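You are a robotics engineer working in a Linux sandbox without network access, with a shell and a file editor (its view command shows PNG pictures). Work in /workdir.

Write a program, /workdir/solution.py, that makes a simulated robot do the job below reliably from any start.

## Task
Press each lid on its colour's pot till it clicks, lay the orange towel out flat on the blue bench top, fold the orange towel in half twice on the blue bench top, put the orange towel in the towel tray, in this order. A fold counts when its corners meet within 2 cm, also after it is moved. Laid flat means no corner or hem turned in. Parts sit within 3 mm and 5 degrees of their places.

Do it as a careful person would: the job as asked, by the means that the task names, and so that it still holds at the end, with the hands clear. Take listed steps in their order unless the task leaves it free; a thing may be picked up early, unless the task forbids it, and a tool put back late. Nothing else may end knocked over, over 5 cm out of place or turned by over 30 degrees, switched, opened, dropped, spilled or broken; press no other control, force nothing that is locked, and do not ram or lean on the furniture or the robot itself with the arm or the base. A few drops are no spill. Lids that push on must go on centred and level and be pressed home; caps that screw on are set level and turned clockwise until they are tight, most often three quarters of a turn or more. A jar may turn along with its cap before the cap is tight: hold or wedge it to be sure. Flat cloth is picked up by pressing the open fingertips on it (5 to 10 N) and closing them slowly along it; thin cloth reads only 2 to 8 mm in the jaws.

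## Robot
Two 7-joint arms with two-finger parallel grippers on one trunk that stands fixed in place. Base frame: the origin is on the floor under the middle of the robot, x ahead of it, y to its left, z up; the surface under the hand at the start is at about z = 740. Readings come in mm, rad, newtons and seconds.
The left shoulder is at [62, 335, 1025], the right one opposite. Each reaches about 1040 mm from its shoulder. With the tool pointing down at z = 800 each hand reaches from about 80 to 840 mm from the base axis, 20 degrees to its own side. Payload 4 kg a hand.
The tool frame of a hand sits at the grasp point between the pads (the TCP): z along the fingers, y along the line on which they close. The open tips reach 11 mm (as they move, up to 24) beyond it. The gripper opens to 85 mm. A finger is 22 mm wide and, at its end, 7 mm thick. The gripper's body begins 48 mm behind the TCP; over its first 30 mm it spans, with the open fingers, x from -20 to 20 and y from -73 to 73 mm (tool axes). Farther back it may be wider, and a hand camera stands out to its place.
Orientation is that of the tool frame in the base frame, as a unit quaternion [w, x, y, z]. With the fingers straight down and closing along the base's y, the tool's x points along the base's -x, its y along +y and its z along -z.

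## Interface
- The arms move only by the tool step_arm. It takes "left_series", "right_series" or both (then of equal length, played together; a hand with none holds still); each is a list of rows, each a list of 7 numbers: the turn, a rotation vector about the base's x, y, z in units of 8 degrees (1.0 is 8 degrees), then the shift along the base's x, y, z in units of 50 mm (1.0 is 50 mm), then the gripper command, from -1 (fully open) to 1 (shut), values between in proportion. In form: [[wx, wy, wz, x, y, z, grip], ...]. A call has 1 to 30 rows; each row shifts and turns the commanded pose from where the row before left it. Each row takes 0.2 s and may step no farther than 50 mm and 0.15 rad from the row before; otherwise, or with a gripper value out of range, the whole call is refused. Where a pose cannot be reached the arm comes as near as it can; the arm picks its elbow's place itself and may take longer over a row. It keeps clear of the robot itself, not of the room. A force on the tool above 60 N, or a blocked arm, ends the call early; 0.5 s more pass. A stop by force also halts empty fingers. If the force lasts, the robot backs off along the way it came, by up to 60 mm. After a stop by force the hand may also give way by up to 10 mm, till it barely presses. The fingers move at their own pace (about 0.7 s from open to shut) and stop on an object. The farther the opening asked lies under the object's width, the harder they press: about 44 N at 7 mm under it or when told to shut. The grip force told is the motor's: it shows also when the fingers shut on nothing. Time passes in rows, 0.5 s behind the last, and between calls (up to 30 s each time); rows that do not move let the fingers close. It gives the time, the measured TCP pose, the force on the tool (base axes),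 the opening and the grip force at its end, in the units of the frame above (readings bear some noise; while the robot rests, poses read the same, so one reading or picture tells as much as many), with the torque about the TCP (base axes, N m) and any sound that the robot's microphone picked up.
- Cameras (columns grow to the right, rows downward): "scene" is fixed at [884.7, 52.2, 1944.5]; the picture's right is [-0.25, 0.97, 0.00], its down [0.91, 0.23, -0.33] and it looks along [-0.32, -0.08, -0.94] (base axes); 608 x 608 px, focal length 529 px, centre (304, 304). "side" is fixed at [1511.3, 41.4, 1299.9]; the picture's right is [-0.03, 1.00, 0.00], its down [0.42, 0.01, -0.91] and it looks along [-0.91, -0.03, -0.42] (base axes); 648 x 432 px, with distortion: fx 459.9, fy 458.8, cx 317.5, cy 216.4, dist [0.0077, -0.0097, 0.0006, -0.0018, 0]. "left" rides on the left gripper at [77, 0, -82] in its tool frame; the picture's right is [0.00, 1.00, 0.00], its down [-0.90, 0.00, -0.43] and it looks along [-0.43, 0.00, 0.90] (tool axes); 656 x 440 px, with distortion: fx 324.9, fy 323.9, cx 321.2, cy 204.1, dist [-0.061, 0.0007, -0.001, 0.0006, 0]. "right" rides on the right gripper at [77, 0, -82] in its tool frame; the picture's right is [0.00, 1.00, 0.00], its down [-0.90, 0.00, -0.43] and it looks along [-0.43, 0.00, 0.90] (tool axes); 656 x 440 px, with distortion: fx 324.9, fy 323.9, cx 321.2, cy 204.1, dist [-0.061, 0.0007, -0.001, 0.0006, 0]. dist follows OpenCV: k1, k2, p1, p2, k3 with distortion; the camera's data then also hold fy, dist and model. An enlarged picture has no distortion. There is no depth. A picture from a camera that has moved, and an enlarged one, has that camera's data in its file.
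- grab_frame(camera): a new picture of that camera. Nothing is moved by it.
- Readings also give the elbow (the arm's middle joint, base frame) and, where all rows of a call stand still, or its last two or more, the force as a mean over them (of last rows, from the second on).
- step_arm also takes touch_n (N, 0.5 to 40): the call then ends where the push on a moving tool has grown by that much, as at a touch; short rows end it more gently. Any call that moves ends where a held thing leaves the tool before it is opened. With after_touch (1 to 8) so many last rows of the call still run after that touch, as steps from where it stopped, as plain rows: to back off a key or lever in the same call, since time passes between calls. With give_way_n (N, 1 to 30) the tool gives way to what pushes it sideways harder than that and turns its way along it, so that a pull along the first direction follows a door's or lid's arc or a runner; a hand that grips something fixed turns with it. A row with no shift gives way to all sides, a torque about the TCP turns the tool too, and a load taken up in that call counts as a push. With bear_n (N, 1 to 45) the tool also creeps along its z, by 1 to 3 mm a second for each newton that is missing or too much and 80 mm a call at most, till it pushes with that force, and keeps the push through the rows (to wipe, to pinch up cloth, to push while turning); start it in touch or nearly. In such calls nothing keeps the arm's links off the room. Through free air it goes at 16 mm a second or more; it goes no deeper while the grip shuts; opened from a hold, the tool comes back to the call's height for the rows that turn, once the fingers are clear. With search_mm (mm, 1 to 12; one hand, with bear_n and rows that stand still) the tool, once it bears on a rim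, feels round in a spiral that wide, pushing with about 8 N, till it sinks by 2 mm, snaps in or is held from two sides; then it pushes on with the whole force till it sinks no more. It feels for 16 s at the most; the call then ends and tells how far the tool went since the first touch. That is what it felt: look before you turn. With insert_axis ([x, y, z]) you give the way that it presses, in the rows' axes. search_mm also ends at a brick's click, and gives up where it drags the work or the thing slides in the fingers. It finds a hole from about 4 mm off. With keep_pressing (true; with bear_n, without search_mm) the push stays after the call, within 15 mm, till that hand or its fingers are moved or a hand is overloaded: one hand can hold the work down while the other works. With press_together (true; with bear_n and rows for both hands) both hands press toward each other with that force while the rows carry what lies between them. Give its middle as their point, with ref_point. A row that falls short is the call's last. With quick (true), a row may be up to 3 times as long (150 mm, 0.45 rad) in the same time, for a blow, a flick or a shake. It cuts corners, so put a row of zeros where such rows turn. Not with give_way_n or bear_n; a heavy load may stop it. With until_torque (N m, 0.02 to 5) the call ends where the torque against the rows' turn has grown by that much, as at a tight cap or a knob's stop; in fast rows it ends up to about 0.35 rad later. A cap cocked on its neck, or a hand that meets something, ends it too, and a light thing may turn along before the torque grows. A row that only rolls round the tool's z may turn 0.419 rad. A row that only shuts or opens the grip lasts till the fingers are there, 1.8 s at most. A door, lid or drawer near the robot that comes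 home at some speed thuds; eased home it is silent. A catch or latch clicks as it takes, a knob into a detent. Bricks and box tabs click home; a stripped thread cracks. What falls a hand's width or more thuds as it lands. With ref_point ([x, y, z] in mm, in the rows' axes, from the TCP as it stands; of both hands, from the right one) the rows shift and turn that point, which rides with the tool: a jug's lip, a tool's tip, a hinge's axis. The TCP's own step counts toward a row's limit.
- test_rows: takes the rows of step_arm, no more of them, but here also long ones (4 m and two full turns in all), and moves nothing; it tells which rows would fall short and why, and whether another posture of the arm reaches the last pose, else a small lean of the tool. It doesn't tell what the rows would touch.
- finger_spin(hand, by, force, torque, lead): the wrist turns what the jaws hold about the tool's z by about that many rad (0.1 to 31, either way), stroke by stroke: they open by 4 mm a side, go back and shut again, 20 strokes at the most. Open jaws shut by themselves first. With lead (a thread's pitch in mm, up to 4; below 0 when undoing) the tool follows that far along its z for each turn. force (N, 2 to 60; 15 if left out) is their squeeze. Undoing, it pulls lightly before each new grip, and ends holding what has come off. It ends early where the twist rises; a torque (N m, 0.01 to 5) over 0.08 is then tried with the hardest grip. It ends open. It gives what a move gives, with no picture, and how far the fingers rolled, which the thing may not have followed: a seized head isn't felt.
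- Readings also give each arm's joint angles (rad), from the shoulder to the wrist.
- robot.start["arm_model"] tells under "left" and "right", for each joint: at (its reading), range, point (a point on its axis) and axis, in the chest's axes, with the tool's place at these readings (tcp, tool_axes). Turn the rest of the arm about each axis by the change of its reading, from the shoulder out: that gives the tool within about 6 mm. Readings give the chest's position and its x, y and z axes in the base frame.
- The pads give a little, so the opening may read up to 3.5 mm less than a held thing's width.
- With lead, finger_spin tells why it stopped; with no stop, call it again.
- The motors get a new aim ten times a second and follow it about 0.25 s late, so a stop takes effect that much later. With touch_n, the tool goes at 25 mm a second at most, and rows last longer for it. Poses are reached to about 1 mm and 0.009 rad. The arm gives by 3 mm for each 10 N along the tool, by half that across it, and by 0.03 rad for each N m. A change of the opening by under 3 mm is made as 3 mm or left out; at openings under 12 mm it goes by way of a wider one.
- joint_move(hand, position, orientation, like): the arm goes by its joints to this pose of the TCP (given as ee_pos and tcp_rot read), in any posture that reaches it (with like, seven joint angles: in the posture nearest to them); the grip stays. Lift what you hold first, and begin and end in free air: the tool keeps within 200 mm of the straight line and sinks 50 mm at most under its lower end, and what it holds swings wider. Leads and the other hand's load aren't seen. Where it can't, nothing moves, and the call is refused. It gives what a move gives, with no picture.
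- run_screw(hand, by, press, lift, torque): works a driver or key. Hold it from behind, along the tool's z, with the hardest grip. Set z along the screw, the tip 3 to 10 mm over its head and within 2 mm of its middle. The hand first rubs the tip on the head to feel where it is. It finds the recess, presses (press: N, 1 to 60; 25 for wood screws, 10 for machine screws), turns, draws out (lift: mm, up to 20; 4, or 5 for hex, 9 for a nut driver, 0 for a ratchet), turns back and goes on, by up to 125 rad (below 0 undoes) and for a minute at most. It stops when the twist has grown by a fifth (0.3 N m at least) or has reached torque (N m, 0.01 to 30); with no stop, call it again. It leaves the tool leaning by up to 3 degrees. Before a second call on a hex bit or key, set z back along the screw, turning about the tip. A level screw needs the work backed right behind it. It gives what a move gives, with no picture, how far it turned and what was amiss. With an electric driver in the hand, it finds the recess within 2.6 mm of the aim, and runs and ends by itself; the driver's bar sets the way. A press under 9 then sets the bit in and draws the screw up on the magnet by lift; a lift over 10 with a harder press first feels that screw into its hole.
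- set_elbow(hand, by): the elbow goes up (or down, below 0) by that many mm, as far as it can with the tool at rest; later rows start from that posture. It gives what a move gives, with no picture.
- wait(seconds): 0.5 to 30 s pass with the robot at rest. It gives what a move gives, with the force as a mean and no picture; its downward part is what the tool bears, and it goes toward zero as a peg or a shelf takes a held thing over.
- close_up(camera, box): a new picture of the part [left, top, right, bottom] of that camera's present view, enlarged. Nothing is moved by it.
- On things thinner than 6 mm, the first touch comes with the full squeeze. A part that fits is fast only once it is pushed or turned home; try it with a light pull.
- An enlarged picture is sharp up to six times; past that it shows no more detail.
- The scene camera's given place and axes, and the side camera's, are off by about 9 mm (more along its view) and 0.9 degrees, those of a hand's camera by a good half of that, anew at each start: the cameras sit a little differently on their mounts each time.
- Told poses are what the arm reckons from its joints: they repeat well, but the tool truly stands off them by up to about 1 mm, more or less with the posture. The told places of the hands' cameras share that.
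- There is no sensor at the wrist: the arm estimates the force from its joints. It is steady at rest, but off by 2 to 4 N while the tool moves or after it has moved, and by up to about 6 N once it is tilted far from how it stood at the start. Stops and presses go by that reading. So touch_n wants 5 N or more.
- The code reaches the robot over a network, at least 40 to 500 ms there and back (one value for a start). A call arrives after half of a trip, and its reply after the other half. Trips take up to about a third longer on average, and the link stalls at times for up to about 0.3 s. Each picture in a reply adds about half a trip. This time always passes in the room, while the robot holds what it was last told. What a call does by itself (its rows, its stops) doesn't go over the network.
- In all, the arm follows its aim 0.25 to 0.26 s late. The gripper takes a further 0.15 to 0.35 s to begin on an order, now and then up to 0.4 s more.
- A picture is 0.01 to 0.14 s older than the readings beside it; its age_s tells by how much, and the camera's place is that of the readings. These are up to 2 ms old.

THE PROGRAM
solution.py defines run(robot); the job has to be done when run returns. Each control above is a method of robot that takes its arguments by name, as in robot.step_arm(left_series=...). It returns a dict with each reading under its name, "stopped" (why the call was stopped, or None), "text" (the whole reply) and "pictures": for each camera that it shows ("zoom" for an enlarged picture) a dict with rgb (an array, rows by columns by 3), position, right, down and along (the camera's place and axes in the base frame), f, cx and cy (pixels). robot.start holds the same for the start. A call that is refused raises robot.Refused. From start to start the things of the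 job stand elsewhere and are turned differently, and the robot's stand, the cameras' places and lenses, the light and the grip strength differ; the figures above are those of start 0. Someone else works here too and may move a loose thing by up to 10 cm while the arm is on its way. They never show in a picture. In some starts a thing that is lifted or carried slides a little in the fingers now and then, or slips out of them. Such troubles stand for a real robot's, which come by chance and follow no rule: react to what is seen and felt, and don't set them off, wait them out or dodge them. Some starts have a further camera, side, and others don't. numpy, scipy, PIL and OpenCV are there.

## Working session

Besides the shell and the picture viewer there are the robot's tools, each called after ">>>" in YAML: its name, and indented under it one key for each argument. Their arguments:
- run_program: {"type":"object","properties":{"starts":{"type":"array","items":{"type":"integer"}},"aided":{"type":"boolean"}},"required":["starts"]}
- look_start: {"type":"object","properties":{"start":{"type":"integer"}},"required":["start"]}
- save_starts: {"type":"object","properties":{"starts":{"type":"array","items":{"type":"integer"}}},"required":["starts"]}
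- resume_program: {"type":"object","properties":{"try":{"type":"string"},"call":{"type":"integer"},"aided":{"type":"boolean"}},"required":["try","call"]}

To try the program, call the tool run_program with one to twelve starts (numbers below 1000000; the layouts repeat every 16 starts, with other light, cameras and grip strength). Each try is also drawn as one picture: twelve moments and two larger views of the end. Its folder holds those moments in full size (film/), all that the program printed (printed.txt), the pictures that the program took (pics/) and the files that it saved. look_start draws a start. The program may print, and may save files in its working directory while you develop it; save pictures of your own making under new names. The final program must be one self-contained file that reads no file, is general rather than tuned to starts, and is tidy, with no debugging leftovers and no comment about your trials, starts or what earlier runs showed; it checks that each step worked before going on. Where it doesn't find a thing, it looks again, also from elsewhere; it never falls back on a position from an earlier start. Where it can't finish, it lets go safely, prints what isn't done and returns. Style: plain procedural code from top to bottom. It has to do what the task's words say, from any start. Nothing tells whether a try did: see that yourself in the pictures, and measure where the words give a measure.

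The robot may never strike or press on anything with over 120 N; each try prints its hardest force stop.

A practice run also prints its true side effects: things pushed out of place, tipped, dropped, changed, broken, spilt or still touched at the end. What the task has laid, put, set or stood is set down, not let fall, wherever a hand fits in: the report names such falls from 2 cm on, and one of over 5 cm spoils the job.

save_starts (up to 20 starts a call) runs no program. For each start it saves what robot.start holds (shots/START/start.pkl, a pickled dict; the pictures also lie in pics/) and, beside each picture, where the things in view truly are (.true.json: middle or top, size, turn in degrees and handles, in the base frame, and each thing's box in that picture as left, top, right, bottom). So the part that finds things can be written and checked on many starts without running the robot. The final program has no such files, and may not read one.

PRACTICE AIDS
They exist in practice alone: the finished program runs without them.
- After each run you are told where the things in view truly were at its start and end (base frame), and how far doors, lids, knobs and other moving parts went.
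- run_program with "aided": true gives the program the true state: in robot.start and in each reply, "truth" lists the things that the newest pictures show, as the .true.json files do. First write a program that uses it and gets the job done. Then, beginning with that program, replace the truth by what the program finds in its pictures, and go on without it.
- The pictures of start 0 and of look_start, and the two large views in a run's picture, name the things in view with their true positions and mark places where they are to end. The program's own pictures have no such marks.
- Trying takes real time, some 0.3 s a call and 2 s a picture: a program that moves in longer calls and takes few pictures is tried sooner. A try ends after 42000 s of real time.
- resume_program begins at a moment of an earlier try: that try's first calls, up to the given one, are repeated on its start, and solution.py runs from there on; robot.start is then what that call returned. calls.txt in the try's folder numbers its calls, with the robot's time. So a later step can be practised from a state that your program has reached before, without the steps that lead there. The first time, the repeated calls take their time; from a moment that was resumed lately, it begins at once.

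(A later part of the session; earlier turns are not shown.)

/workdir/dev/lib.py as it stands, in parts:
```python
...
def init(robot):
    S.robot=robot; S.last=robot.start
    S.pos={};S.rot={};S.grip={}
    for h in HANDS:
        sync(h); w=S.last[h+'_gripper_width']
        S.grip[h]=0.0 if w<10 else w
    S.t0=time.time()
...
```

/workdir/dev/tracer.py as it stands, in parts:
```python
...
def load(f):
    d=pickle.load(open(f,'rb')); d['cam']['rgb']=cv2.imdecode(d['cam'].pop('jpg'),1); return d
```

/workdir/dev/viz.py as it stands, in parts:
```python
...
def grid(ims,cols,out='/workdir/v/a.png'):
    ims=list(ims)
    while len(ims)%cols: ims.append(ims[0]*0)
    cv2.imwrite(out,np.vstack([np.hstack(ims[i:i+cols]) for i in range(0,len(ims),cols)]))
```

```bash
cd /workdir && cat dev/shots.py; python3 dev/story.py '108*' 2>&1 | cut -c1-200 | sed -n '/108_start148/,$p' | grep -v -E "taut|raise_elbow|peaks|keeper" | tail -n +20 | head -260
```

```text
"""shots.py cols width RUN:n[,n...] ..."""
import sys; sys.path.insert(0,'/workdir/dev')
from viz import *
import glob
cols=int(sys.argv[1]); W=int(sys.argv[2]); ims=[]
for item in sys.argv[3:]:
    run,ns=item.split(':'); run=sorted(glob.glob('/workdir/runs/*'+run))[-1]
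    for n in ns.split(','):
        im=np.ascontiguousarray(load(f'{run}/shot_{int(n):03d}.pkl')['cam']['rgb'][...,::-1])
        im=cv2.resize(im,(W,int(W*.67)),interpolation=cv2.INTER_AREA); cv2.putText(im,run.split('start')[-1]+':'+n,(4,16),0,.5,(0,255,255),2); ims.append(im)
grid(ims,cols)
   332 overview hems 125 171 sides 296 334 diag 414 187 top 778.0 open 0.38  [4, 1, 4, 1]
332 t613 ACTION 0 []
   340 t634 pinch l c1@22 flaw 0.3 w 2.3 lean 0 tw 178
   354 t668 pinch r c3@50 flaw 1.0 w 3.7 lean 0 tw -47
   374 t706 pinch r c0@23 flaw 0.8 w 2.3 lean 0 tw -169
   388 overview hems 289 288 sides 337 349 diag 457 439 top 755.0 open 0.78  [-93, -90, 6, 9]
      shape [446 -9] 0 [325.7 284.8] [19.2 10.8] [5.1 6.1 4 11.4] 5.2
388 t736 ACTION draw
== 108_start149
151 t226 tray [522 335] 20 [300 240]
154 t230 strip 270.0 [-319 171]
   160 overview hems 88 211 sides 179 144 diag 134 263 top 790.0 open 0.28  [1, 11, 1, 1]
160 t236 ACTION 0 []
   169 t256 pinch r c3@27 flaw 0.5 w 2.4 lean 0 tw -176
   182 t290 pinch l c1@51 flaw 0.4 w 1.9 lean 1 tw 133
   202 t333 pinch l c2@22 flaw 0.6 w 2.4 lean 0 tw -178
   216 overview hems 290 291 sides 360 354 diag 455 466 top 752.0 open 0.81  [12, 4, -91, -95]
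      shape [440 -71] 1 [333.8 287.5] [0.5 2.8] [3.8 1.2 0.3 2.8] 1.3
216 t364 ACTION draw
   226 overview hems 287 296 sides 433 433 diag 520 524 top 752.0 open 0.99  [12, 4, 1, 2]
      shape [522 -76] 0 [431.9 289.1] [1.5 7.4] [1.6 3.7 3.1 0.8] 1.4
226 t387 STAGE flat
   238 t410 pinch l c2@197 flaw  w 2.4 lean 4 tw 180
   238 t410 pinch r c3@198 flaw  w 2.4 lean 4 tw -180
   247 overview hems 294 296 sides 7 4 diag 294 296 top 755.0 open 0.51  [1, 1, 2, 3]
247 t432 STAGE fold1
      shape [463 -21] 90 [292.8 209.2] [2.6 1.7] [4.6 2.3 0.6 0.4] 1.3
   258 t452 pinch r c0@40 flaw  w 4.0 lean 6 tw 180
   258 t452 pinch l c0@203 flaw  w 2.4 lean 6 tw 82
   284 overview hems 8 10 sides 5 11 diag 11 5 top 755.0 open 0.26  [5, 4, 1, 7]
284 t485 STAGE fold2
287 t490 tray [522 335] 20 [300 241]
      shape [465 -59] 1 [208.5 145.6] [5.1 6.1] [1.6 0.6 3 0.7] 1.7
   295 t508 pinch l c0@236 flaw  w 9.6 lean 6 tw 90
   308 overview hems 6 10 sides 8 6 diag 6 13 top 785.0 open 0.25  [11, 7, 5, 13]
      shape [502 374] 15 [210.4 141.6] [5.5 19.2] [7.8 2.1 3.9 2.4] 2.9
308 t529 LOST ['see_to_towel', 'put_in_tray']
   317 overview hems 6 10 sides 8 6 diag 6 13 top 785.0 open 0.25  [11, 7, 5, 13]
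      shape [503 374] 15 [208.4 140.7] [7.8 19.5] [7.9 1.8 4.7 2.6] 2.9
317 t546 ACTION 0 []
   326 t573 pinch r c3@16 flaw 0.4 w 2.4 lean 10 tw 177
   339 t609 pinch l c1@70 flaw 0.5 w 1.6 lean 0 tw 46
   359 overview hems 274 223 sides 268 213 diag 106 413 top 784.0 open 0.61  [1, 1, 3, 16]
359 t654 ACTION 0 [[(([541, 157]), 0.5), (([416, -29]), 2.0)]]
   365 t670 pinch l c1@20 flaw  w 2.4 lean 12 tw -178
   365 t670 pinch r c2@52 flaw  w 2.4 lean 24 tw 180
   383 overview hems 281 292 sides 345 341 diag 441 452 top 747.0 open 0.75  [-121, -104, 4, 6]
      shape [426 -123] -4 [318.1 285.6] [13.4 5.6] [2.6 0.7 2.7 1.3] 1.6
383 t710 ACTION draw
   393 overview hems 292 287 sides 429 434 diag 519 520 top 752.0 open 1.0  [7, 1, 4, 7]
      shape [521 -72] -1 [428.7 288.9] [9.3 6.1] [2.5 6 3.6 0.6] 1.4
393 t736 STAGE flat
   406 cross<travel stopped in row 2 (right hand): the held thing left the tool; the commanded pose is now the measured one
== 108_start150
164 t271 tray [551 354] 11 [300 240]
167 t277 strip 270.0 [-270 208]
   173 overview hems 89 163 sides 150 136 diag 124 231 top 801.0 open 0.24  [1, 17, 1, 1]
173 t283 ACTION 0 []
   185 t316 pinch r c1@31 flaw 1.2 w 6.0 lean 0 tw -7
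   202 overview hems 32 232 sides 174 44 diag 59 194 top 795.0 open 0.25  [9, 12, 1, 7]
202 t364 ACTION 0 []
   211 t391 pinch l c3@25 flaw 0.5 w 2.3 lean 0 tw -2
   224 t425 pinch r c1@32 flaw 0.8 w 4.0 lean 0 tw -38
   244 t468 pinch r c2@23 flaw 0.5 w 2.3 lean 0 tw -176
   258 overview hems 226 283 sides 353 320 diag 456 381 top 759.0 open 0.77  [1, 2, -91, -95]
      shape [436 -32] 1 [331.2 281.2] [5.2 16.4] [8 0.5 2.5 35.5] 3.0
258 t505 ACTION draw
   268 overview hems 223 294 sides 428 386 diag 515 442 top 754.0 open 0.97  [1, 3, 6, 8]
      shape [523 -34] 1 [430.2 285.7] [2.8 22.9] [4.6 5.4 1.6 40.1] 3.0
268 t530 ACTION smooth
268 t530 strokes -1 []
268 t530 strokes 1 ['right']
   274 smoothed hems 223 294 sides 428 383 diag 515 439 top 752.0 open 0.97  [1, 1, 6, 8]
   278 overview hems 223 294 sides 428 383 diag 515 439 top 752.0 open 0.97  [1, 1, 6, 8]
      shape [522 -34] 1 [429.4 285.4] [2.8 25.4] [5.8 6 2 39.6] 3.7
278 t558 ACTION 0 [[(([304, 107]), 0.5), (([312, -186]), 0.5)], [(([312, -186]), 0.5), (([304, 107]), 0.5)], [(([728, 1
   284 t584 pinch l c0@22 flaw  w 2.3 lean 22 tw -180
   284 t584 pinch r c1@43 flaw  w 2.0 lean 20 tw -180
   301 overview hems 274 294 sides 354 358 diag 459 451 top 746.0 open 0.76  [-105, -118, 1, 1]
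      shape [426 -70] -2 [319.2 290.3] [15.5 6.2] [5 3.1 2.2 1.9] 1.3
301 t622 ACTION draw
   311 overview hems 293 292 sides 436 433 diag 523 525 top 748.0 open 0.99  [4, 1, 1, 1]
      shape [524 -34] 0 [432.6 290.1] [6.5 1.8] [4.5 2 3 2] 1.2
311 t648 STAGE flat
   323 t676 pinch l c0@197 flaw  w 2.3 lean 4 tw -180
   323 t676 pinch r c1@198 flaw  w 2.3 lean 4 tw -180
   332 overview hems 293 297 sides 5 3 diag 295 295 top 753.0 open 0.51  [8, 5, 4, 7]
332 t700 STAGE fold1
      shape [465 -20] -90 [292.7 216.8] [5.2 4.2] [0.6 0.5 3.6 1.4] 1.4
   342 t720 pinch r c1@35 flaw  w 6.4 lean 6 tw -180
   342 t720 pinch l c1@210 flaw  w 2.3 lean 6 tw 82
   368 overview hems 11 61 sides 185 246 diag 244 189 top 787.0 open 0.35  [1, 2, 12, 3]
368 t759 STAGE fold2
371 t765 tray [551 353] 11 [300 239]
371 t765 LOST ['see_to_towel', 'put_in_tray']
== 108_start151
197 t352 tray [625 358] -11 [301 240]
200 t357 strip 321.0 [-271 211]
   206 overview hems 87 183 sides 163 114 diag 87 249 top 800.0 open 0.28  [1, 13, 1, 1]
206 t363 ACTION 0 []
   215 t387 pinch r c3@32 flaw 0.6 w 1.7 lean 6 tw -174
   228 t419 pinch l c1@42 flaw 0.3 w 2.0 lean 0 tw -136
   248 overview hems 248 133 sides 288 188 diag 175 299 top 782.0 open 0.62  [1, 2, 1, 2]
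248 t466 ACTION 0 [[(([437, -13]), 0.6), (([606, 144]), 2.0)]]
   255 t496 pinch l c1@55 flaw  w 2.0 lean 8 tw -180
   255 t496 pinch r c0@21 flaw  w 2.0 lean 24 tw 171
   269 overview hems 274 290 sides 352 332 diag 454 431 top 756.0 open 0.8  [-90, -85, 16, 1]
      shape [495 -4] -1 [323 285.5] [1.4 4.8] [4.8 1.9 0.6 4.8] 1.7
269 t528 ACTION draw
   279 overview hems 291 284 sides 429 429 diag 513 520 top 756.0 open 0.98  [1, 1, 16, 1]
      shape [555 -26] -1 [430 285.8] [7.2 6.2] [2.3 5.7 5.2 3.2] 1.5
279 t553 STAGE flat
   292 t582 pinch l c1@197 flaw  w 2.3 lean 4 tw 180
   292 t582 pinch r c0@193 flaw  w 2.3 lean 4 tw -180
   301 overview hems 292 296 sides 4 2 diag 293 295 top 754.0 open 0.5  [2, 2, 1, 1]
301 t605 STAGE fold1
      shape [466 -20] -89 [291.1 214.6] [3.3 3] [1.2 1.5 3.4 6] 1.4
   311 t625 pinch r c0@37 flaw  w 3.6 lean 6 tw 180
   311 t625 pinch l c0@200 flaw  w 2.3 lean 6 tw 82
   337 overview hems 14 10 sides 13 20 diag 16 19 top 762.0 open 0.26  [13, 2, 3, 4]
337 t662 STAGE fold2
340 t667 tray [625 358] -12 [301 240]
      shape [465 -24] -2 [211.6 146.9] [13.3 10] [2.1 5.2 1.4 0.4] 1.3
   347 t682 pinch l c3@232 flaw  w 3.3 lean 6 tw 90
   357 overview hems 19 5 sides 15 18 diag 20 17 top 775.0 open 0.26  [22, 10, 8, 10]
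      shape [633 371] 3 [214.2 146.6] [26.6 24.6] [1.2 1.1 13.4 1.4] 2.7
357 t700 LOST ['see_to_towel', 'put_in_tray']
   366 overview hems 19 5 sides 15 18 diag 20 17 top 775.0 open 0.26  [22, 10, 8, 10]
      shape [634 372] 2 [214 144] [26.2 24.1] [1.3 2.2 14 2.2] 2.8
366 t720 ACTION 0 []
   375 t748 pinch r c0@6 flaw 1.5 w 6.9 lean 24 tw -164
   390 overview hems 83 4 sides 12 95 diag 15 93 top 778.0 open 0.24  [8, 1, 4, 6]
390 t793 ACTION 0 []
   399 t821 pinch r c0@21 flaw 0.4 w 2.0 lean 0 tw 176
   413 t860 pinch l c1@86 flaw 0.4 w 2.6 lean 0 tw 136
== 108_start152
153 t224 tray [530 255] 24 [300 241]
156 t228 strip 221.0 [-370 84]
   164 overview hems 86 191 sides 176 128 diag 105 259 top 800.0 open 0.26  [1, 15, 1, 1]
164 t249 ACTION 0 []
   173 t276 pinch l c2@4 flaw 0.7 w 4.3 lean 0 tw -177
   188 t316 pinch r c0@2 flaw 1.2 w 2.9 lean 0 tw -52
   208 t353 pinch r c3@43 flaw 0.6 w 0.0 lean 2 tw 179
   212 t365 pinch r c3@43 flaw  w 0.0 lean 2 tw 179
   220 touch_down<pinch stopped in row 3 (right hand): the force on the tool passed its limit at 74 N (the readings are from after the stop) (hand on t
   223 t384 pinch r c3@35 flaw 0.6 w 0.0 lean 6 tw 179
   227 t394 pinch r c3@35 flaw  w 0.0 lean 6 tw 179
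   232 leave_lying<take_hem_by_triangle stopped in row 2 (left hand): the force on the tool passed its limit at 75 N (the readings are from after the stop); the comman
   238 overview hems 48 203 sides 161 341 diag 293 198 top 784.0 open 0.31  [13, 9, 1, 2]
238 t418 ACTION 0 []
   246 t432 pinch r c3@21 flaw 0.6 w 2.5 lean 0 tw 179
   259 t467 pinch l c1@50 flaw 0.4 w 2.2 lean 0 tw 131
   279 t502 pinch l c2@24 flaw 0.4 w 2.5 lean 0 tw 178
   293 overview hems 293 288 sides 395 384 diag 480 491 top 751.0 open 0.9  [11, 2, -46, -49]
      shape [407 -144] 0 [383.4 288.7] [4.4 3.6] [3 3.1 0.2 1.4] 1.3
293 t532 ACTION draw
   303 overview hems 287 296 sides 433 433 diag 521 523 top 752.0 open 0.98  [12, 2, 1, 2]
      shape [521 -144] 0 [433 289.2] [5.4 4.8] [2 3 3.1 2.3] 1.4
303 t557 STAGE flat
   315 t586 pinch l c2@197 flaw  w 2.5 lean 4 tw 180
   315 t586 pinch r c3@199 flaw  w 2.5 lean 4 tw -180
   324 overview hems 295 296 sides 10 6 diag 297 294 top 754.0 open 0.51  [1, 1, 2, 8]
324 t608 STAGE fold1
      shape [464 -83] 90 [292.5 208.9] [2.8 2] [3.4 1.1 1 0.5] 1.2
   335 t628 pinch r c3@34 flaw  w 7.2 lean 6 tw 180
   335 t628 pinch l c0@198 flaw  w 2.2 lean 12 tw 82
   365 overview hems 168 27 sides 275 114 diag 255 140 top 797.0 open 0.34  [1, 15, 4, 1]
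365 t673 STAGE fold2
369 t683 tray [532 250] 24 [300 230]
369 t683 LOST ['see_to_towel', 'put_in_tray']
   375 overview hems 168 27 sides 275 114 diag 255 140 top 797.0 open 0.34  [1, 15, 4, 1]
375 t696 ACTION 0 []
   383 t718 pinch r c3@17 flaw 1.7 w 2.5 lean 0 tw -90
== 108_start153
143 t205 tray [592 330] -5 [300 238]
146 t210 strip 321.0 [-369 197]
   152 overview hems 92 194 sides 158 81 diag 66 248 top 799.0 open 0.29  [1, 18, 1, 1]
152 t215 ACTION 0 []
   161 t235 pinch r c3@19 flaw 0.7 w 2.4 lean 0 tw -165
   174 t272 pinch l c1@39 flaw 1.3 w 2.4 lean 0 tw 132
   194 t314 pinch l c2@22 flaw 0.5 w 2.4 lean 0 tw -180
   208 overview hems 290 277 sides 343 352 diag 451 446 top 751.0 open 0.81  [1, 8, -91, -85]
      shape [489 -87] 1 [331.2 287.9] [9 7.4] [5.3 1.1 0.5 2.3] 1.4
208 t345 ACTION draw
   218 overview hems 286 290 sides 437 435 diag 522 523 top 751.0 open 0.98  [1, 9, 1, 1]
      shape [559 -85] 0 [430.4 289.3] [14.8 3] [4.3 1.4 6.4 2.3] 1.4
218 t368 STAGE flat
   230 t397 pinch l c2@197 flaw  w 2.4 lean 4 tw 180
   230 t397 pinch r c3@197 flaw  w 2.4 lean 4 tw 180
   239 overview hems 295 293 sides 3 4 diag 295 293 top 753.0 open 0.51  [1, 1, 2, 2]
239 t420 STAGE fold1
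      shape [463 -21] -90 [292.2 209.7] [3.4 0.8] [1.7 0.2 3.1 6.4] 1.2
   250 t441 pinch r c0@39 flaw  w 4.3 lean 6 tw 180
   250 t441 pinch l c0@203 flaw  w 2.9 lean 6 tw 82
   276 overview hems 16 8 sides 2 19 diag 7 14 top 774.0 open 0.25  [4, 2, 1, 4]
276 t475 STAGE fold2
279 t480 tray [592 331] -5 [300 240]
      shape [458 -67] 8 [210.1 140.9] [20.9 1.6] [7.7 1.1 3.8 2.6] 1.5
279 t480 LOST ['see_to_towel', 'put_in_tray']
   285 overview hems 16 8 sides 2 19 diag 7 14 top 774.0 open 0.25  [4, 2, 1, 4]
      shape [456 -67] 9 [208.2 140.4] [22.1 0.7] [5.8 1.1 3.3 1.1] 1.5
285 t492 ACTION 0 []
   294 t518 pinch r c3@16 flaw 0.7 w 2.4 lean 0 tw -179
   307 t556 pinch l c2@43 flaw 0.3 w 1.9 lean 0 tw 45
   327 t601 pinch l c2@13 flaw 0.4 w 2.4 lean 0 tw -179
   341 overview hems 231 269 sides 154 237 diag 260 356 top 791.0 open 0.47  [1, 1, 1, 1]
341 t632 ACTION 0 [[(([673, 40]), 0.5), (([632, -174]), 2.0)]]
   347 t652 pinch l c1@18 flaw  w 1.9 lean 22 tw 174
   347 t652 pinch r c0@35 flaw  w 3.6 lean 24 tw 180
   365 overview hems 232 279 sides 197 202 diag 297 347 top 777.0 open 0.58  [3, 3, 8, 6]
      shape [510 -148] 84 [289.9 248.7] [14.5 61.6] [6.7 6.7 0.6 4.8] 2.8
== 108_start154
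156 t215 tray [675 251] 0 [302 241]
159 t219 strip 372.0 [-319 130]
   162 overview hems 86 184 sides 160 127 diag 91 245 top 795.0 open 0.28  [1, 18, 1, 1]
162 t221 ACTION 0 []
   171 t246 pinch r c3@14 flaw 0.6 w 2.4 lean 0 tw -172
   184 t278 pinch l c1@52 flaw 0.4 w 1.9 lean 0 tw 134
   204 t318 pinch l c2@21 flaw 0.3 w 2.4 lean 12 tw 180
   218 overview hems 293 279 sides 338 353 diag 455 442 top 747.0 open 0.81  [3, 4, -93, -85]
      shape [542 -116] 1 [334.2 290] [0.4 5.9] [4.1 1.1 0.5 1.8] 1.2
218 t350 ACTION draw
   228 overview hems 288 292 sides 436 436 diag 524 523 top 749.0 open 1.0  [3, 4, 1, 1]
      shape [606 -99] 1 [433.8 290.4] [1.7 0.7] [3.5 2.2 7.1 2.2] 1.3
228 t372 STAGE flat
   240 t397 pinch l c2@199 flaw  w 2.4 lean 4 tw -180
   240 t397 pinch r c3@197 flaw  w 2.4 lean 4 tw 180
   249 overview hems 296 294 sides 4 2 diag 297 293 top 752.0 open 0.5  [1, 1, 2, 2]
249 t418 STAGE fold1
      shape [509 -36] -90 [293.1 209.7] [0.4 0.7] [0.5 0.4 3.1 5] 1.2
   260 t438 pinch r c0@38 flaw  w 4.8 lean 6 tw 180
   260 t438 pinch l c0@206 flaw  w 2.4 lean 12 tw 82
   286 overview hems 9 6 sides 4 9 diag 6 6 top 762.0 open 0.26  [4, 1, 1, 4]
286 t473 STAGE fold2
289 t478 tray [674 250] 0 [301 241]
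      shape [503 -89] -3 [208 142.7] [13.7 1.2] [1.5 0.1 4.2 1.7] 1.3
   296 t490 pinch l c0@232 flaw  w 7.9 lean 6 tw 90
   309 overview hems 8 12 sides 9 7 diag 3 17 top 779.0 open 0.25  [7, 6, 5, 11]
      shape [669 293] -6 [212.8 145.4] [5.2 10.9] [7.5 4.5 7.8 1.3] 2.4
309 t510 LOST ['see_to_towel', 'put_in_tray']
   318 overview hems 8 12 sides 9 7 diag 3 17 top 779.0 open 0.25  [7, 6, 5, 11]
      shape [670 292] -6 [212.7 144] [2.7 11.5] [8.4 6 6.6 1.5] 2.6
318 t525 ACTION 0 []
   327 t552 pinch r c3@16 flaw 0.9 w 2.4 lean 18 tw 175
   344 overview hems 193 34 sides 124 310 diag 144 278 top 784.0 open 0.37  [1, 9, 3, 4]
344 t594 ACTION 0 []
   352 t620 pinch r c1@23 flaw 0.4 w 2.4 lean 0 tw -1
   366 t660 pinch l c3@9 flaw 1.6 w 2.9 lean 0 tw 90
   382 cross<travel left hand out of reach, approached as far as the arm can: row 3 (row 3: the arm would meet the other arm; short by 11.0 mm and 
   389 t703 pinch l c0@25 flaw 0.4 w 2.4 lean 6 tw 178
   403 overview hems 288 285 sides 360 360 diag 463 457 top 752.0 open 0.8  [-93, -91, 5, 1]
      shape [547 -94] 1 [327.3 289.9] [4.6 0.6] [8.6 1.9 0.6 2.7] 4.6
403 t733 ACTION draw
== 108_start155
146 t210 tray [455 350] 5 [300 241]
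149 t214 strip 273.0 [-319 216]
   155 overview hems 81 184 sides 165 144 diag 104 245 top 800.0 open 0.24  [1, 11, 1, 1]
155 t219 ACTION 0 []
   165 t254 pinch r c3@36 flaw 1.0 w 2.4 lean 0 tw -160
   179 t293 pinch l c1@30 flaw 2.1 w 4.4 lean 0 tw 90
```

```bash
cd /workdir && python3 dev/shots.py 3 656 108_start144:305 108_start145:342 108_start149:308 108_start154:309 108_start151:357 108_start146:351
```

```text
(no output)
```

View /workdir/v/a.png

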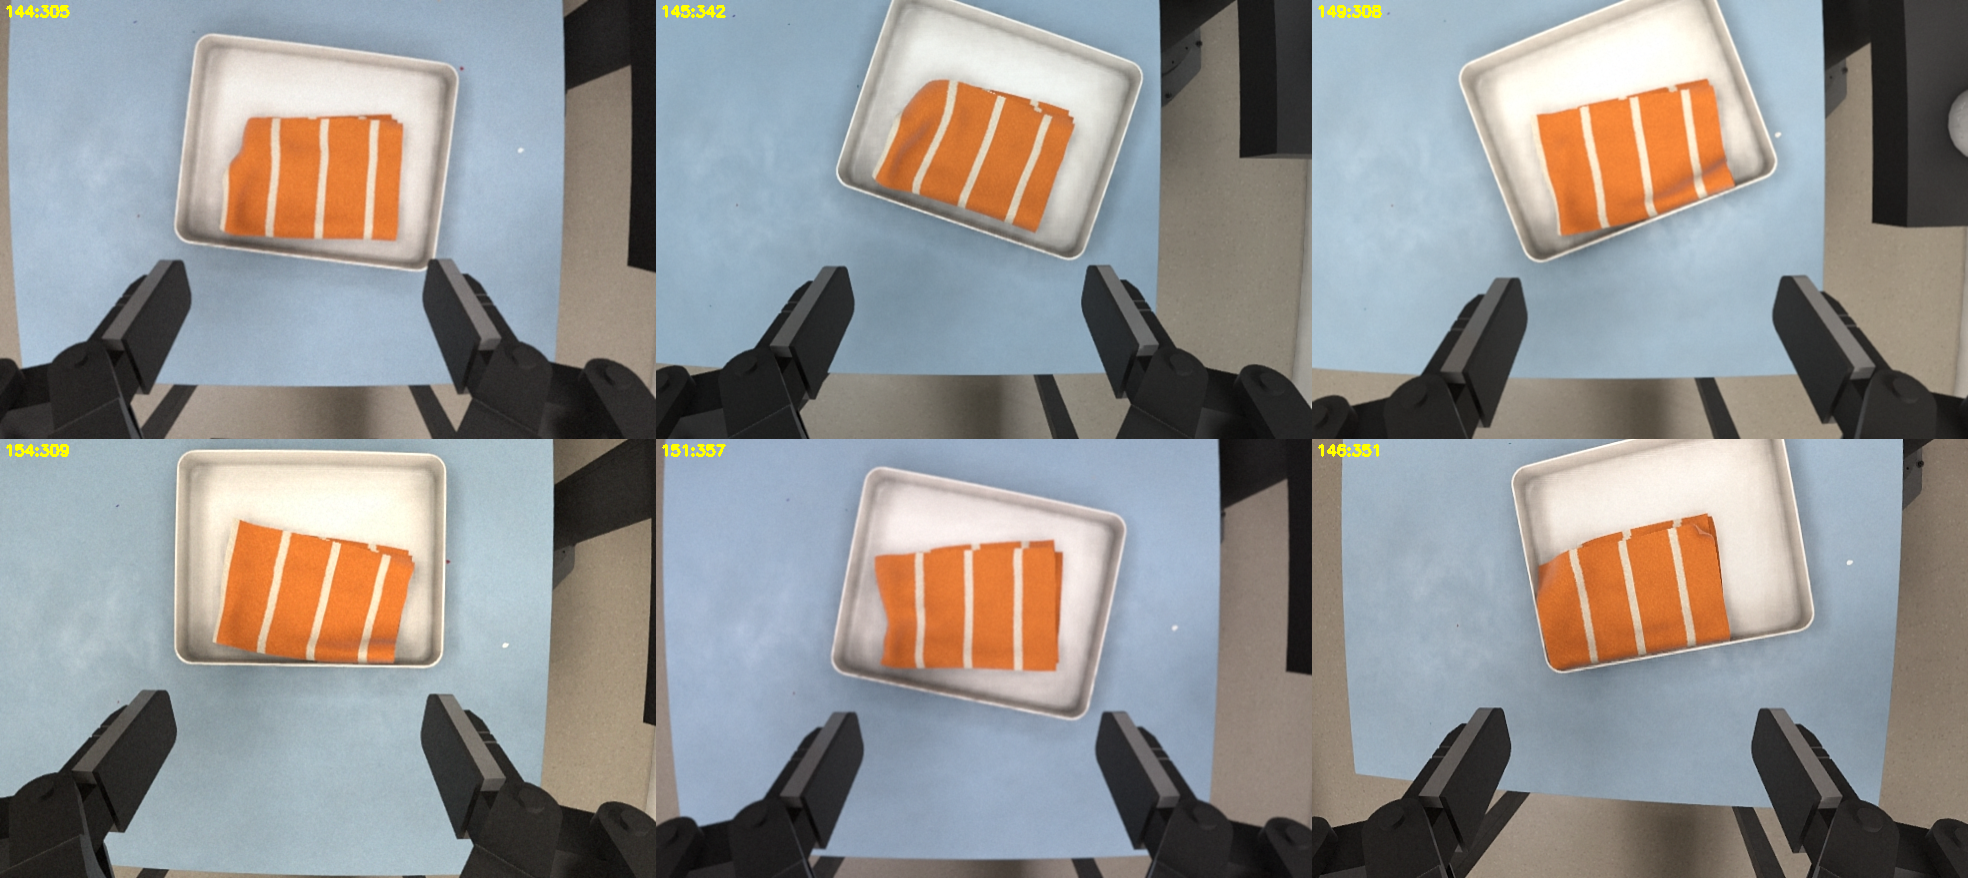

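```bash
cd /workdir && for s in 150 152 144 151 146 155 154 149; do echo $s; awk '/STAGE fold1/{f=1} f&&/grab/{print $1,$3,$4} /STAGE fold2/{exit}' runs/108_start$s/trace.txt | cut -c1-60 | tr '\n' ';'; echo; done; sed -n '/STAGE fold1/,/hanging/p' runs/108_start150/trace.txt | cut -c1-200
```

```text
150
336 view_from<snap<take_edges<fold_again camer=right;338 view_from<snap<take_edges<fold_again camer=left;344 side_view<report<take_edges<fold_again camer=side;346 view_from<snap<holds_all_layers<take_edges camer=right;348 view_from<snap<holds_all_layers<take_edges camer=left;350 side_view<report<lay_doubled<fold_again camer=side;352 side_view<report<lay_doubled<fold_again camer=side;354 view_from<snap<free_corner<lay_doubled camer=right;356 side_view<report<lay_doubled<fold_again camer=side;358 view_from<snap<free_corner<lay_doubled camer=right;360 side_view<report<lay_doubled<fold_again camer=side;368 view_from<snap<look<look_down camer=left;
152
328 view_from<snap<take_edges<fold_again camer=right;330 view_from<snap<take_edges<fold_again camer=left;337 side_view<report<take_edges<fold_again camer=side;339 view_from<snap<holds_all_layers<take_edges camer=right;341 view_from<snap<holds_all_layers<take_edges camer=left;343 side_view<report<lay_doubled<fold_again camer=side;345 side_view<report<lay_doubled<fold_again camer=side;347 view_from<snap<free_corner<lay_doubled camer=right;349 side_view<report<lay_doubled<fold_again camer=side;351 view_from<snap<free_corner<lay_doubled camer=right;353 side_view<report<lay_doubled<fold_again camer=side;361 view_from<snap<look<look_down camer=left;365 view_from<snap<look<look_down camer=right;
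144
249 view_from<snap<take_edges<fold_again camer=right;251 view_from<snap<take_edges<fold_again camer=left;258 side_view<report<take_edges<fold_again camer=side;260 view_from<snap<holds_all_layers<take_edges camer=right;262 view_from<snap<holds_all_layers<take_edges camer=left;264 side_view<report<lay_doubled<fold_again camer=side;266 side_view<report<lay_doubled<fold_again camer=side;268 view_from<snap<free_corner<lay_doubled camer=right;270 side_view<report<lay_doubled<fold_again camer=side;272 view_from<snap<free_corner<lay_doubled camer=right;274 side_view<report<lay_doubled<fold_again camer=side;282 view_from<snap<look<look_down camer=left;
151
305 view_from<snap<take_edges<fold_again camer=right;307 view_from<snap<take_edges<fold_again camer=left;313 side_view<report<take_edges<fold_again camer=side;315 view_from<snap<holds_all_layers<take_edges camer=right;317 view_from<snap<holds_all_layers<take_edges camer=left;319 side_view<report<lay_doubled<fold_again camer=side;321 side_view<report<lay_doubled<fold_again camer=side;323 view_from<snap<free_corner<lay_doubled camer=right;325 side_view<report<lay_doubled<fold_again camer=side;327 view_from<snap<free_corner<lay_doubled camer=right;329 side_view<report<lay_doubled<fold_again camer=side;337 view_from<snap<look<look_down camer=left;
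146
295 view_from<snap<take_edges<fold_again camer=right;297 view_from<snap<take_edges<fold_again camer=left;303 side_view<report<take_edges<fold_again camer=side;305 view_from<snap<holds_all_layers<take_edges camer=right;307 view_from<snap<holds_all_layers<take_edges camer=left;309 side_view<report<lay_doubled<fold_again camer=side;311 side_view<report<lay_doubled<fold_again camer=side;313 view_from<snap<free_corner<lay_doubled camer=right;315 side_view<report<lay_doubled<fold_again camer=side;317 view_from<snap<free_corner<lay_doubled camer=right;319 side_view<report<lay_doubled<fold_again camer=side;327 view_from<snap<look<look_down camer=left;
155
290 view_from<snap<take_edges<fold_again camer=right;292 view_from<snap<take_edges<fold_again camer=left;298 side_view<report<take_edges<fold_again camer=side;300 view_from<snap<holds_all_layers<take_edges camer=right;302 view_from<snap<holds_all_layers<take_edges camer=left;304 side_view<report<lay_doubled<fold_again camer=side;306 side_view<report<lay_doubled<fold_again camer=side;308 view_from<snap<free_corner<lay_doubled camer=right;310 side_view<report<lay_doubled<fold_again camer=side;312 view_from<snap<free_corner<lay_doubled camer=right;314 side_view<report<lay_doubled<fold_again camer=side;322 view_from<snap<look<look_down camer=left;
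154
253 view_from<snap<take_edges<fold_again camer=right;255 view_from<snap<take_edges<fold_again camer=left;262 side_view<report<take_edges<fold_again camer=side;264 view_from<snap<holds_all_layers<take_edges camer=right;266 view_from<snap<holds_all_layers<take_edges camer=left;268 side_view<report<lay_doubled<fold_again camer=side;270 side_view<report<lay_doubled<fold_again camer=side;272 view_from<snap<free_corner<lay_doubled camer=right;274 side_view<report<lay_doubled<fold_again camer=side;276 view_from<snap<free_corner<lay_doubled camer=right;278 side_view<report<lay_doubled<fold_again camer=side;286 view_from<snap<look<look_down camer=left;
149
251 view_from<snap<take_edges<fold_again camer=right;253 view_from<snap<take_edges<fold_again camer=left;260 side_view<report<take_edges<fold_again camer=side;262 view_from<snap<holds_all_layers<take_edges camer=right;264 view_from<snap<holds_all_layers<take_edges camer=left;266 side_view<report<lay_doubled<fold_again camer=side;268 side_view<report<lay_doubled<fold_again camer=side;270 view_from<snap<free_corner<lay_doubled camer=right;272 side_view<report<lay_doubled<fold_again camer=side;274 view_from<snap<free_corner<lay_doubled camer=right;276 side_view<report<lay_doubled<fold_again camer=side;284 view_from<snap<look<look_down camer=left;
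## STAGE fold1
## shape [465. -20.] -90 [292.7 216.8] [5.2 4.2] [0.6 0.5 3.6 1.4] 1.4
333 step cross<travel left_=8 t=702.8 real=1320
     l [571.9, -141.6, 808.8] F=[0.8, -1.4, 3.6] w=38.0 g=0.0 q=[0.7, 1.2, -0.3, 0.5, 0.3, 1.4, 0.6]
334 step cross<travel right=11 t=706.5 real=1322
     r [371.9, -158.3, 802.6] F=[1.2, 1.7, 1.1] w=55.2 g=0.0 q=[0.5, 0.5, 0.1, 2.2, -0.1, 0.5, -0.3]
335 step snap<take_edges right=1 t=707.5 real=1323
     r [372.0, -158.3, 802.7] F=[1.3, 1.8, 1.2] w=55.2 g=0.0 q=[0.5, 0.5, 0.1, 2.2, -0.1, 0.5, -0.3]
336 grab view_from<snap<take_edges<fold_again camer=right
337 step snap<take_edges left_=1 t=709.1 real=1324
     l [571.0, -139.7, 806.1] F=[0.2, -2.0, 1.1] w=38.0 g=0.1 q=[0.7, 1.2, -0.3, 0.5, 0.3, 1.4, 0.6]
338 grab view_from<snap<take_edges<fold_again camer=left
## undisturbed 1.0
## undisturbed 1.0
## edge was [ 371.9 -167.4]
## edge is [ 371.9 -170.4]
339 step touch_down<take_edges left_=2 right=2 t=711.1 real=1326
     l [571.1, -140.9, 778.7] F=[-1.3, -0.4, 0.7] w=38.0 g=0.1 q=[0.7, 1.3, -0.3, 0.5, 0.3, 1.4, 0.6]
     r [371.4, -158.9, 776.0] F=[0.9, 0.2, 0.2] w=55.2 g=0.1 q=[0.5, 0.6, 0.1, 2.2, -0.2, 0.4, -0.3]
340 step touch_down<take_edges left_=4 right=4 touch=6 t=713.0 real=1331
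     l [570.1, -140.4, 764.6] F=[1.1, -1.2, 0.2] w=38.0 g=0.4 q=[0.7, 1.3, -0.3, 0.6, 0.3, 1.3, 0.6]
     r [371.9, -159.1, 761.5] F=[0.4, 0.7, 1.7] w=55.2 g=0.1 q=[0.5, 0.6, 0.0, 2.2, -0.2, 0.3, -0.3]
     !! stopped in row 4 (right hand): the force on the tool changed by as much as was asked; the commanded pose now lies on the row's line, as far along as the tool got
     towel [[359, 125, 748], [359, -169, 744], [359, -170, 741], [364, 127, 747]] open=0.51 top=753.0
## REPORT down hems 294 297 sides 5 3 diag 295 296 top 753.0 open 0.51 [[359, 125, 8], [359, -169, 4], [359, -170, 1], [364, 127, 7]]
341 step take_edges<fold_again left_=18 right=18 bear_=10 t=718.0 real=1356
     l [556.7, -144.4, 765.7] F=[3.2, -1.8, 9.9] w=2.3 g=27.6 q=[0.6, 1.3, -0.3, 0.6, 0.2, 1.4, 0.6]
     r [373.6, -134.3, 765.5] F=[1.2, -2.6, 12.0] w=8.8 g=27.5 q=[0.4, 0.6, -0.1, 2.2, -0.2, 0.3, -0.3]
     towel [[359, 123, 748], [364, -137, 756], [364, -135, 742], [365, 125, 747]] open=0.47 top=761.0
## REPORT shut hems 260 260 sides 6 14 diag 258 262 top 761.0 open 0.47 [[359, 123, 8], [364, -137, 16], [364, -135, 2], [365, 125, 7]]
342 step ease_up<take_edges left_=6 right=6 t=720.0 real=1366
     l [552.3, -142.6, 769.5] F=[-0.9, -1.0, 0.1] w=2.3 g=27.4 q=[0.7, 1.3, -0.3, 0.6, 0.2, 1.4, 0.6]
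     r [372.1, -134.6, 774.9] F=[1.1, 0.8, 0.1] w=6.4 g=23.1 q=[0.4, 0.6, -0.0, 2.2, -0.2, 0.3, -0.3]
     towel [[360, 124, 748], [363, -136, 766], [362, -134, 751], [365, 127, 747]] open=0.47 top=770.0
## pinched right [ 372. -170.] w 6.4 g 23.1 lean 6 twist -180
## pinched left [ 573. -140.] w 2.3 g 27.4 lean 6 twist 82
343 step take_edges<fold_again left_=3 right=3 t=721.4 real=1373
     l [552.7, -142.3, 796.5] F=[0.9, 1.5, 0.0] w=2.3 g=27.8 q=[0.7, 1.3, -0.3, 0.5, 0.2, 1.5, 0.6]
     r [372.0, -134.3, 796.1] F=[0.5, 0.8, 0.0] w=6.4 g=22.9 q=[0.5, 0.5, -0.0, 2.2, -0.2, 0.4, -0.3]
     towel [[360, 124, 748], [363, -136, 787], [362, -134, 772], [365, 126, 747]] open=0.47 top=790.0
## REPORT eased hems 263 261 sides 5 15 diag 259 265 top 790.0 open 0.47 [[360, 124, 8], [363, -136, 47], [362, -134, 32], [365, 126, 7]]
344 grab side_view<report<take_edges<fold_again camer=side
345 step snap<holds_all_layers right=1 t=722.9 real=1380
     r [371.8, -134.4, 795.7] F=[0.5, 0.8, 0.0] w=6.4 g=22.1 q=[0.5, 0.5, -0.0, 2.2, -0.2, 0.4, -0.3]
     towel [[360, 124, 748], [363, -137, 787], [362, -134, 772], [365, 126, 747]] open=0.47 top=790.0
346 grab view_from<snap<holds_all_layers<take_edges camer=right
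## layers right 6.4 0.0
347 step snap<holds_all_layers left_=1 t=724.4 real=1387
     l [553.0, -142.4, 796.3] F=[0.9, 1.7, 0.5] w=2.3 g=27.2 q=[0.7, 1.3, -0.3, 0.5, 0.2, 1.5, 0.6]
348 grab view_from<snap<holds_all_layers<take_edges camer=left
## layers left 2.3 0.0
349 step carry<lay_doubled left_=13 right=13 t=728.5 real=1406
     l [547.4, -200.5, 1019.7] F=[-3.3, -1.1, -1.1] w=2.3 g=27.7 q=[0.7, 0.9, -0.3, 0.6, 0.3, 1.4, 0.7]
     r [369.9, -159.0, 1048.5] F=[1.5, 0.1, -1.7] w=6.0 g=22.9 q=[1.2, -0.0, 0.3, 2.0, 0.5, 1.0, -1.2]
     towel [[348, -144, 767], [364, -161, 1037], [518, -275, 819], [508, -180, 748]] open=0.15 top=1047.0
## REPORT hanging hems 271 119 sides 165 290 diag 221 323 top 1047.0 open 0.15 [[348, -144, 27], [364, -161, 297], [518, -275, 79], [508, -180, 8]]
```

```bash
cd /workdir && cat > dev/jaws.py <<'E'
"""jaws.py cols RUN:n ... : the jaws' part of hand pictures"""
import sys; sys.path.insert(0,'/workdir/dev')
from viz import *
import glob
cols=int(sys.argv[1]); ims=[]
for item in sys.argv[2:]:
    run,ns=item.split(':'); run=sorted(glob.glob('/workdir/runs/*'+run))[-1]
    for n in ns.split(','):
        d=load(f'{run}/shot_{int(n):03d}.pkl'); im=np.ascontiguousarray(d['cam']['rgb'][...,::-1]); cx=int(d['cam']['cx'])
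        im=cv2.resize(im[170:410,cx-120:cx+120],(480,480),interpolation=cv2.INTER_CUBIC); cv2.putText(im,run.split('start')[-1]+':'+n+' w '+str(d['state'][d['camera']+'_gripper_width']),(4,16),0,.6,(0,255,255),2); ims.append(im)
grid(ims,cols)
E
python3 dev/jaws.py 4 108_start150:346 108_start152:339 108_start144:260 108_start151:315 108_start146:305 108_start155:300 108_start154:264 108_start149:262
```

```text
(no output)
```

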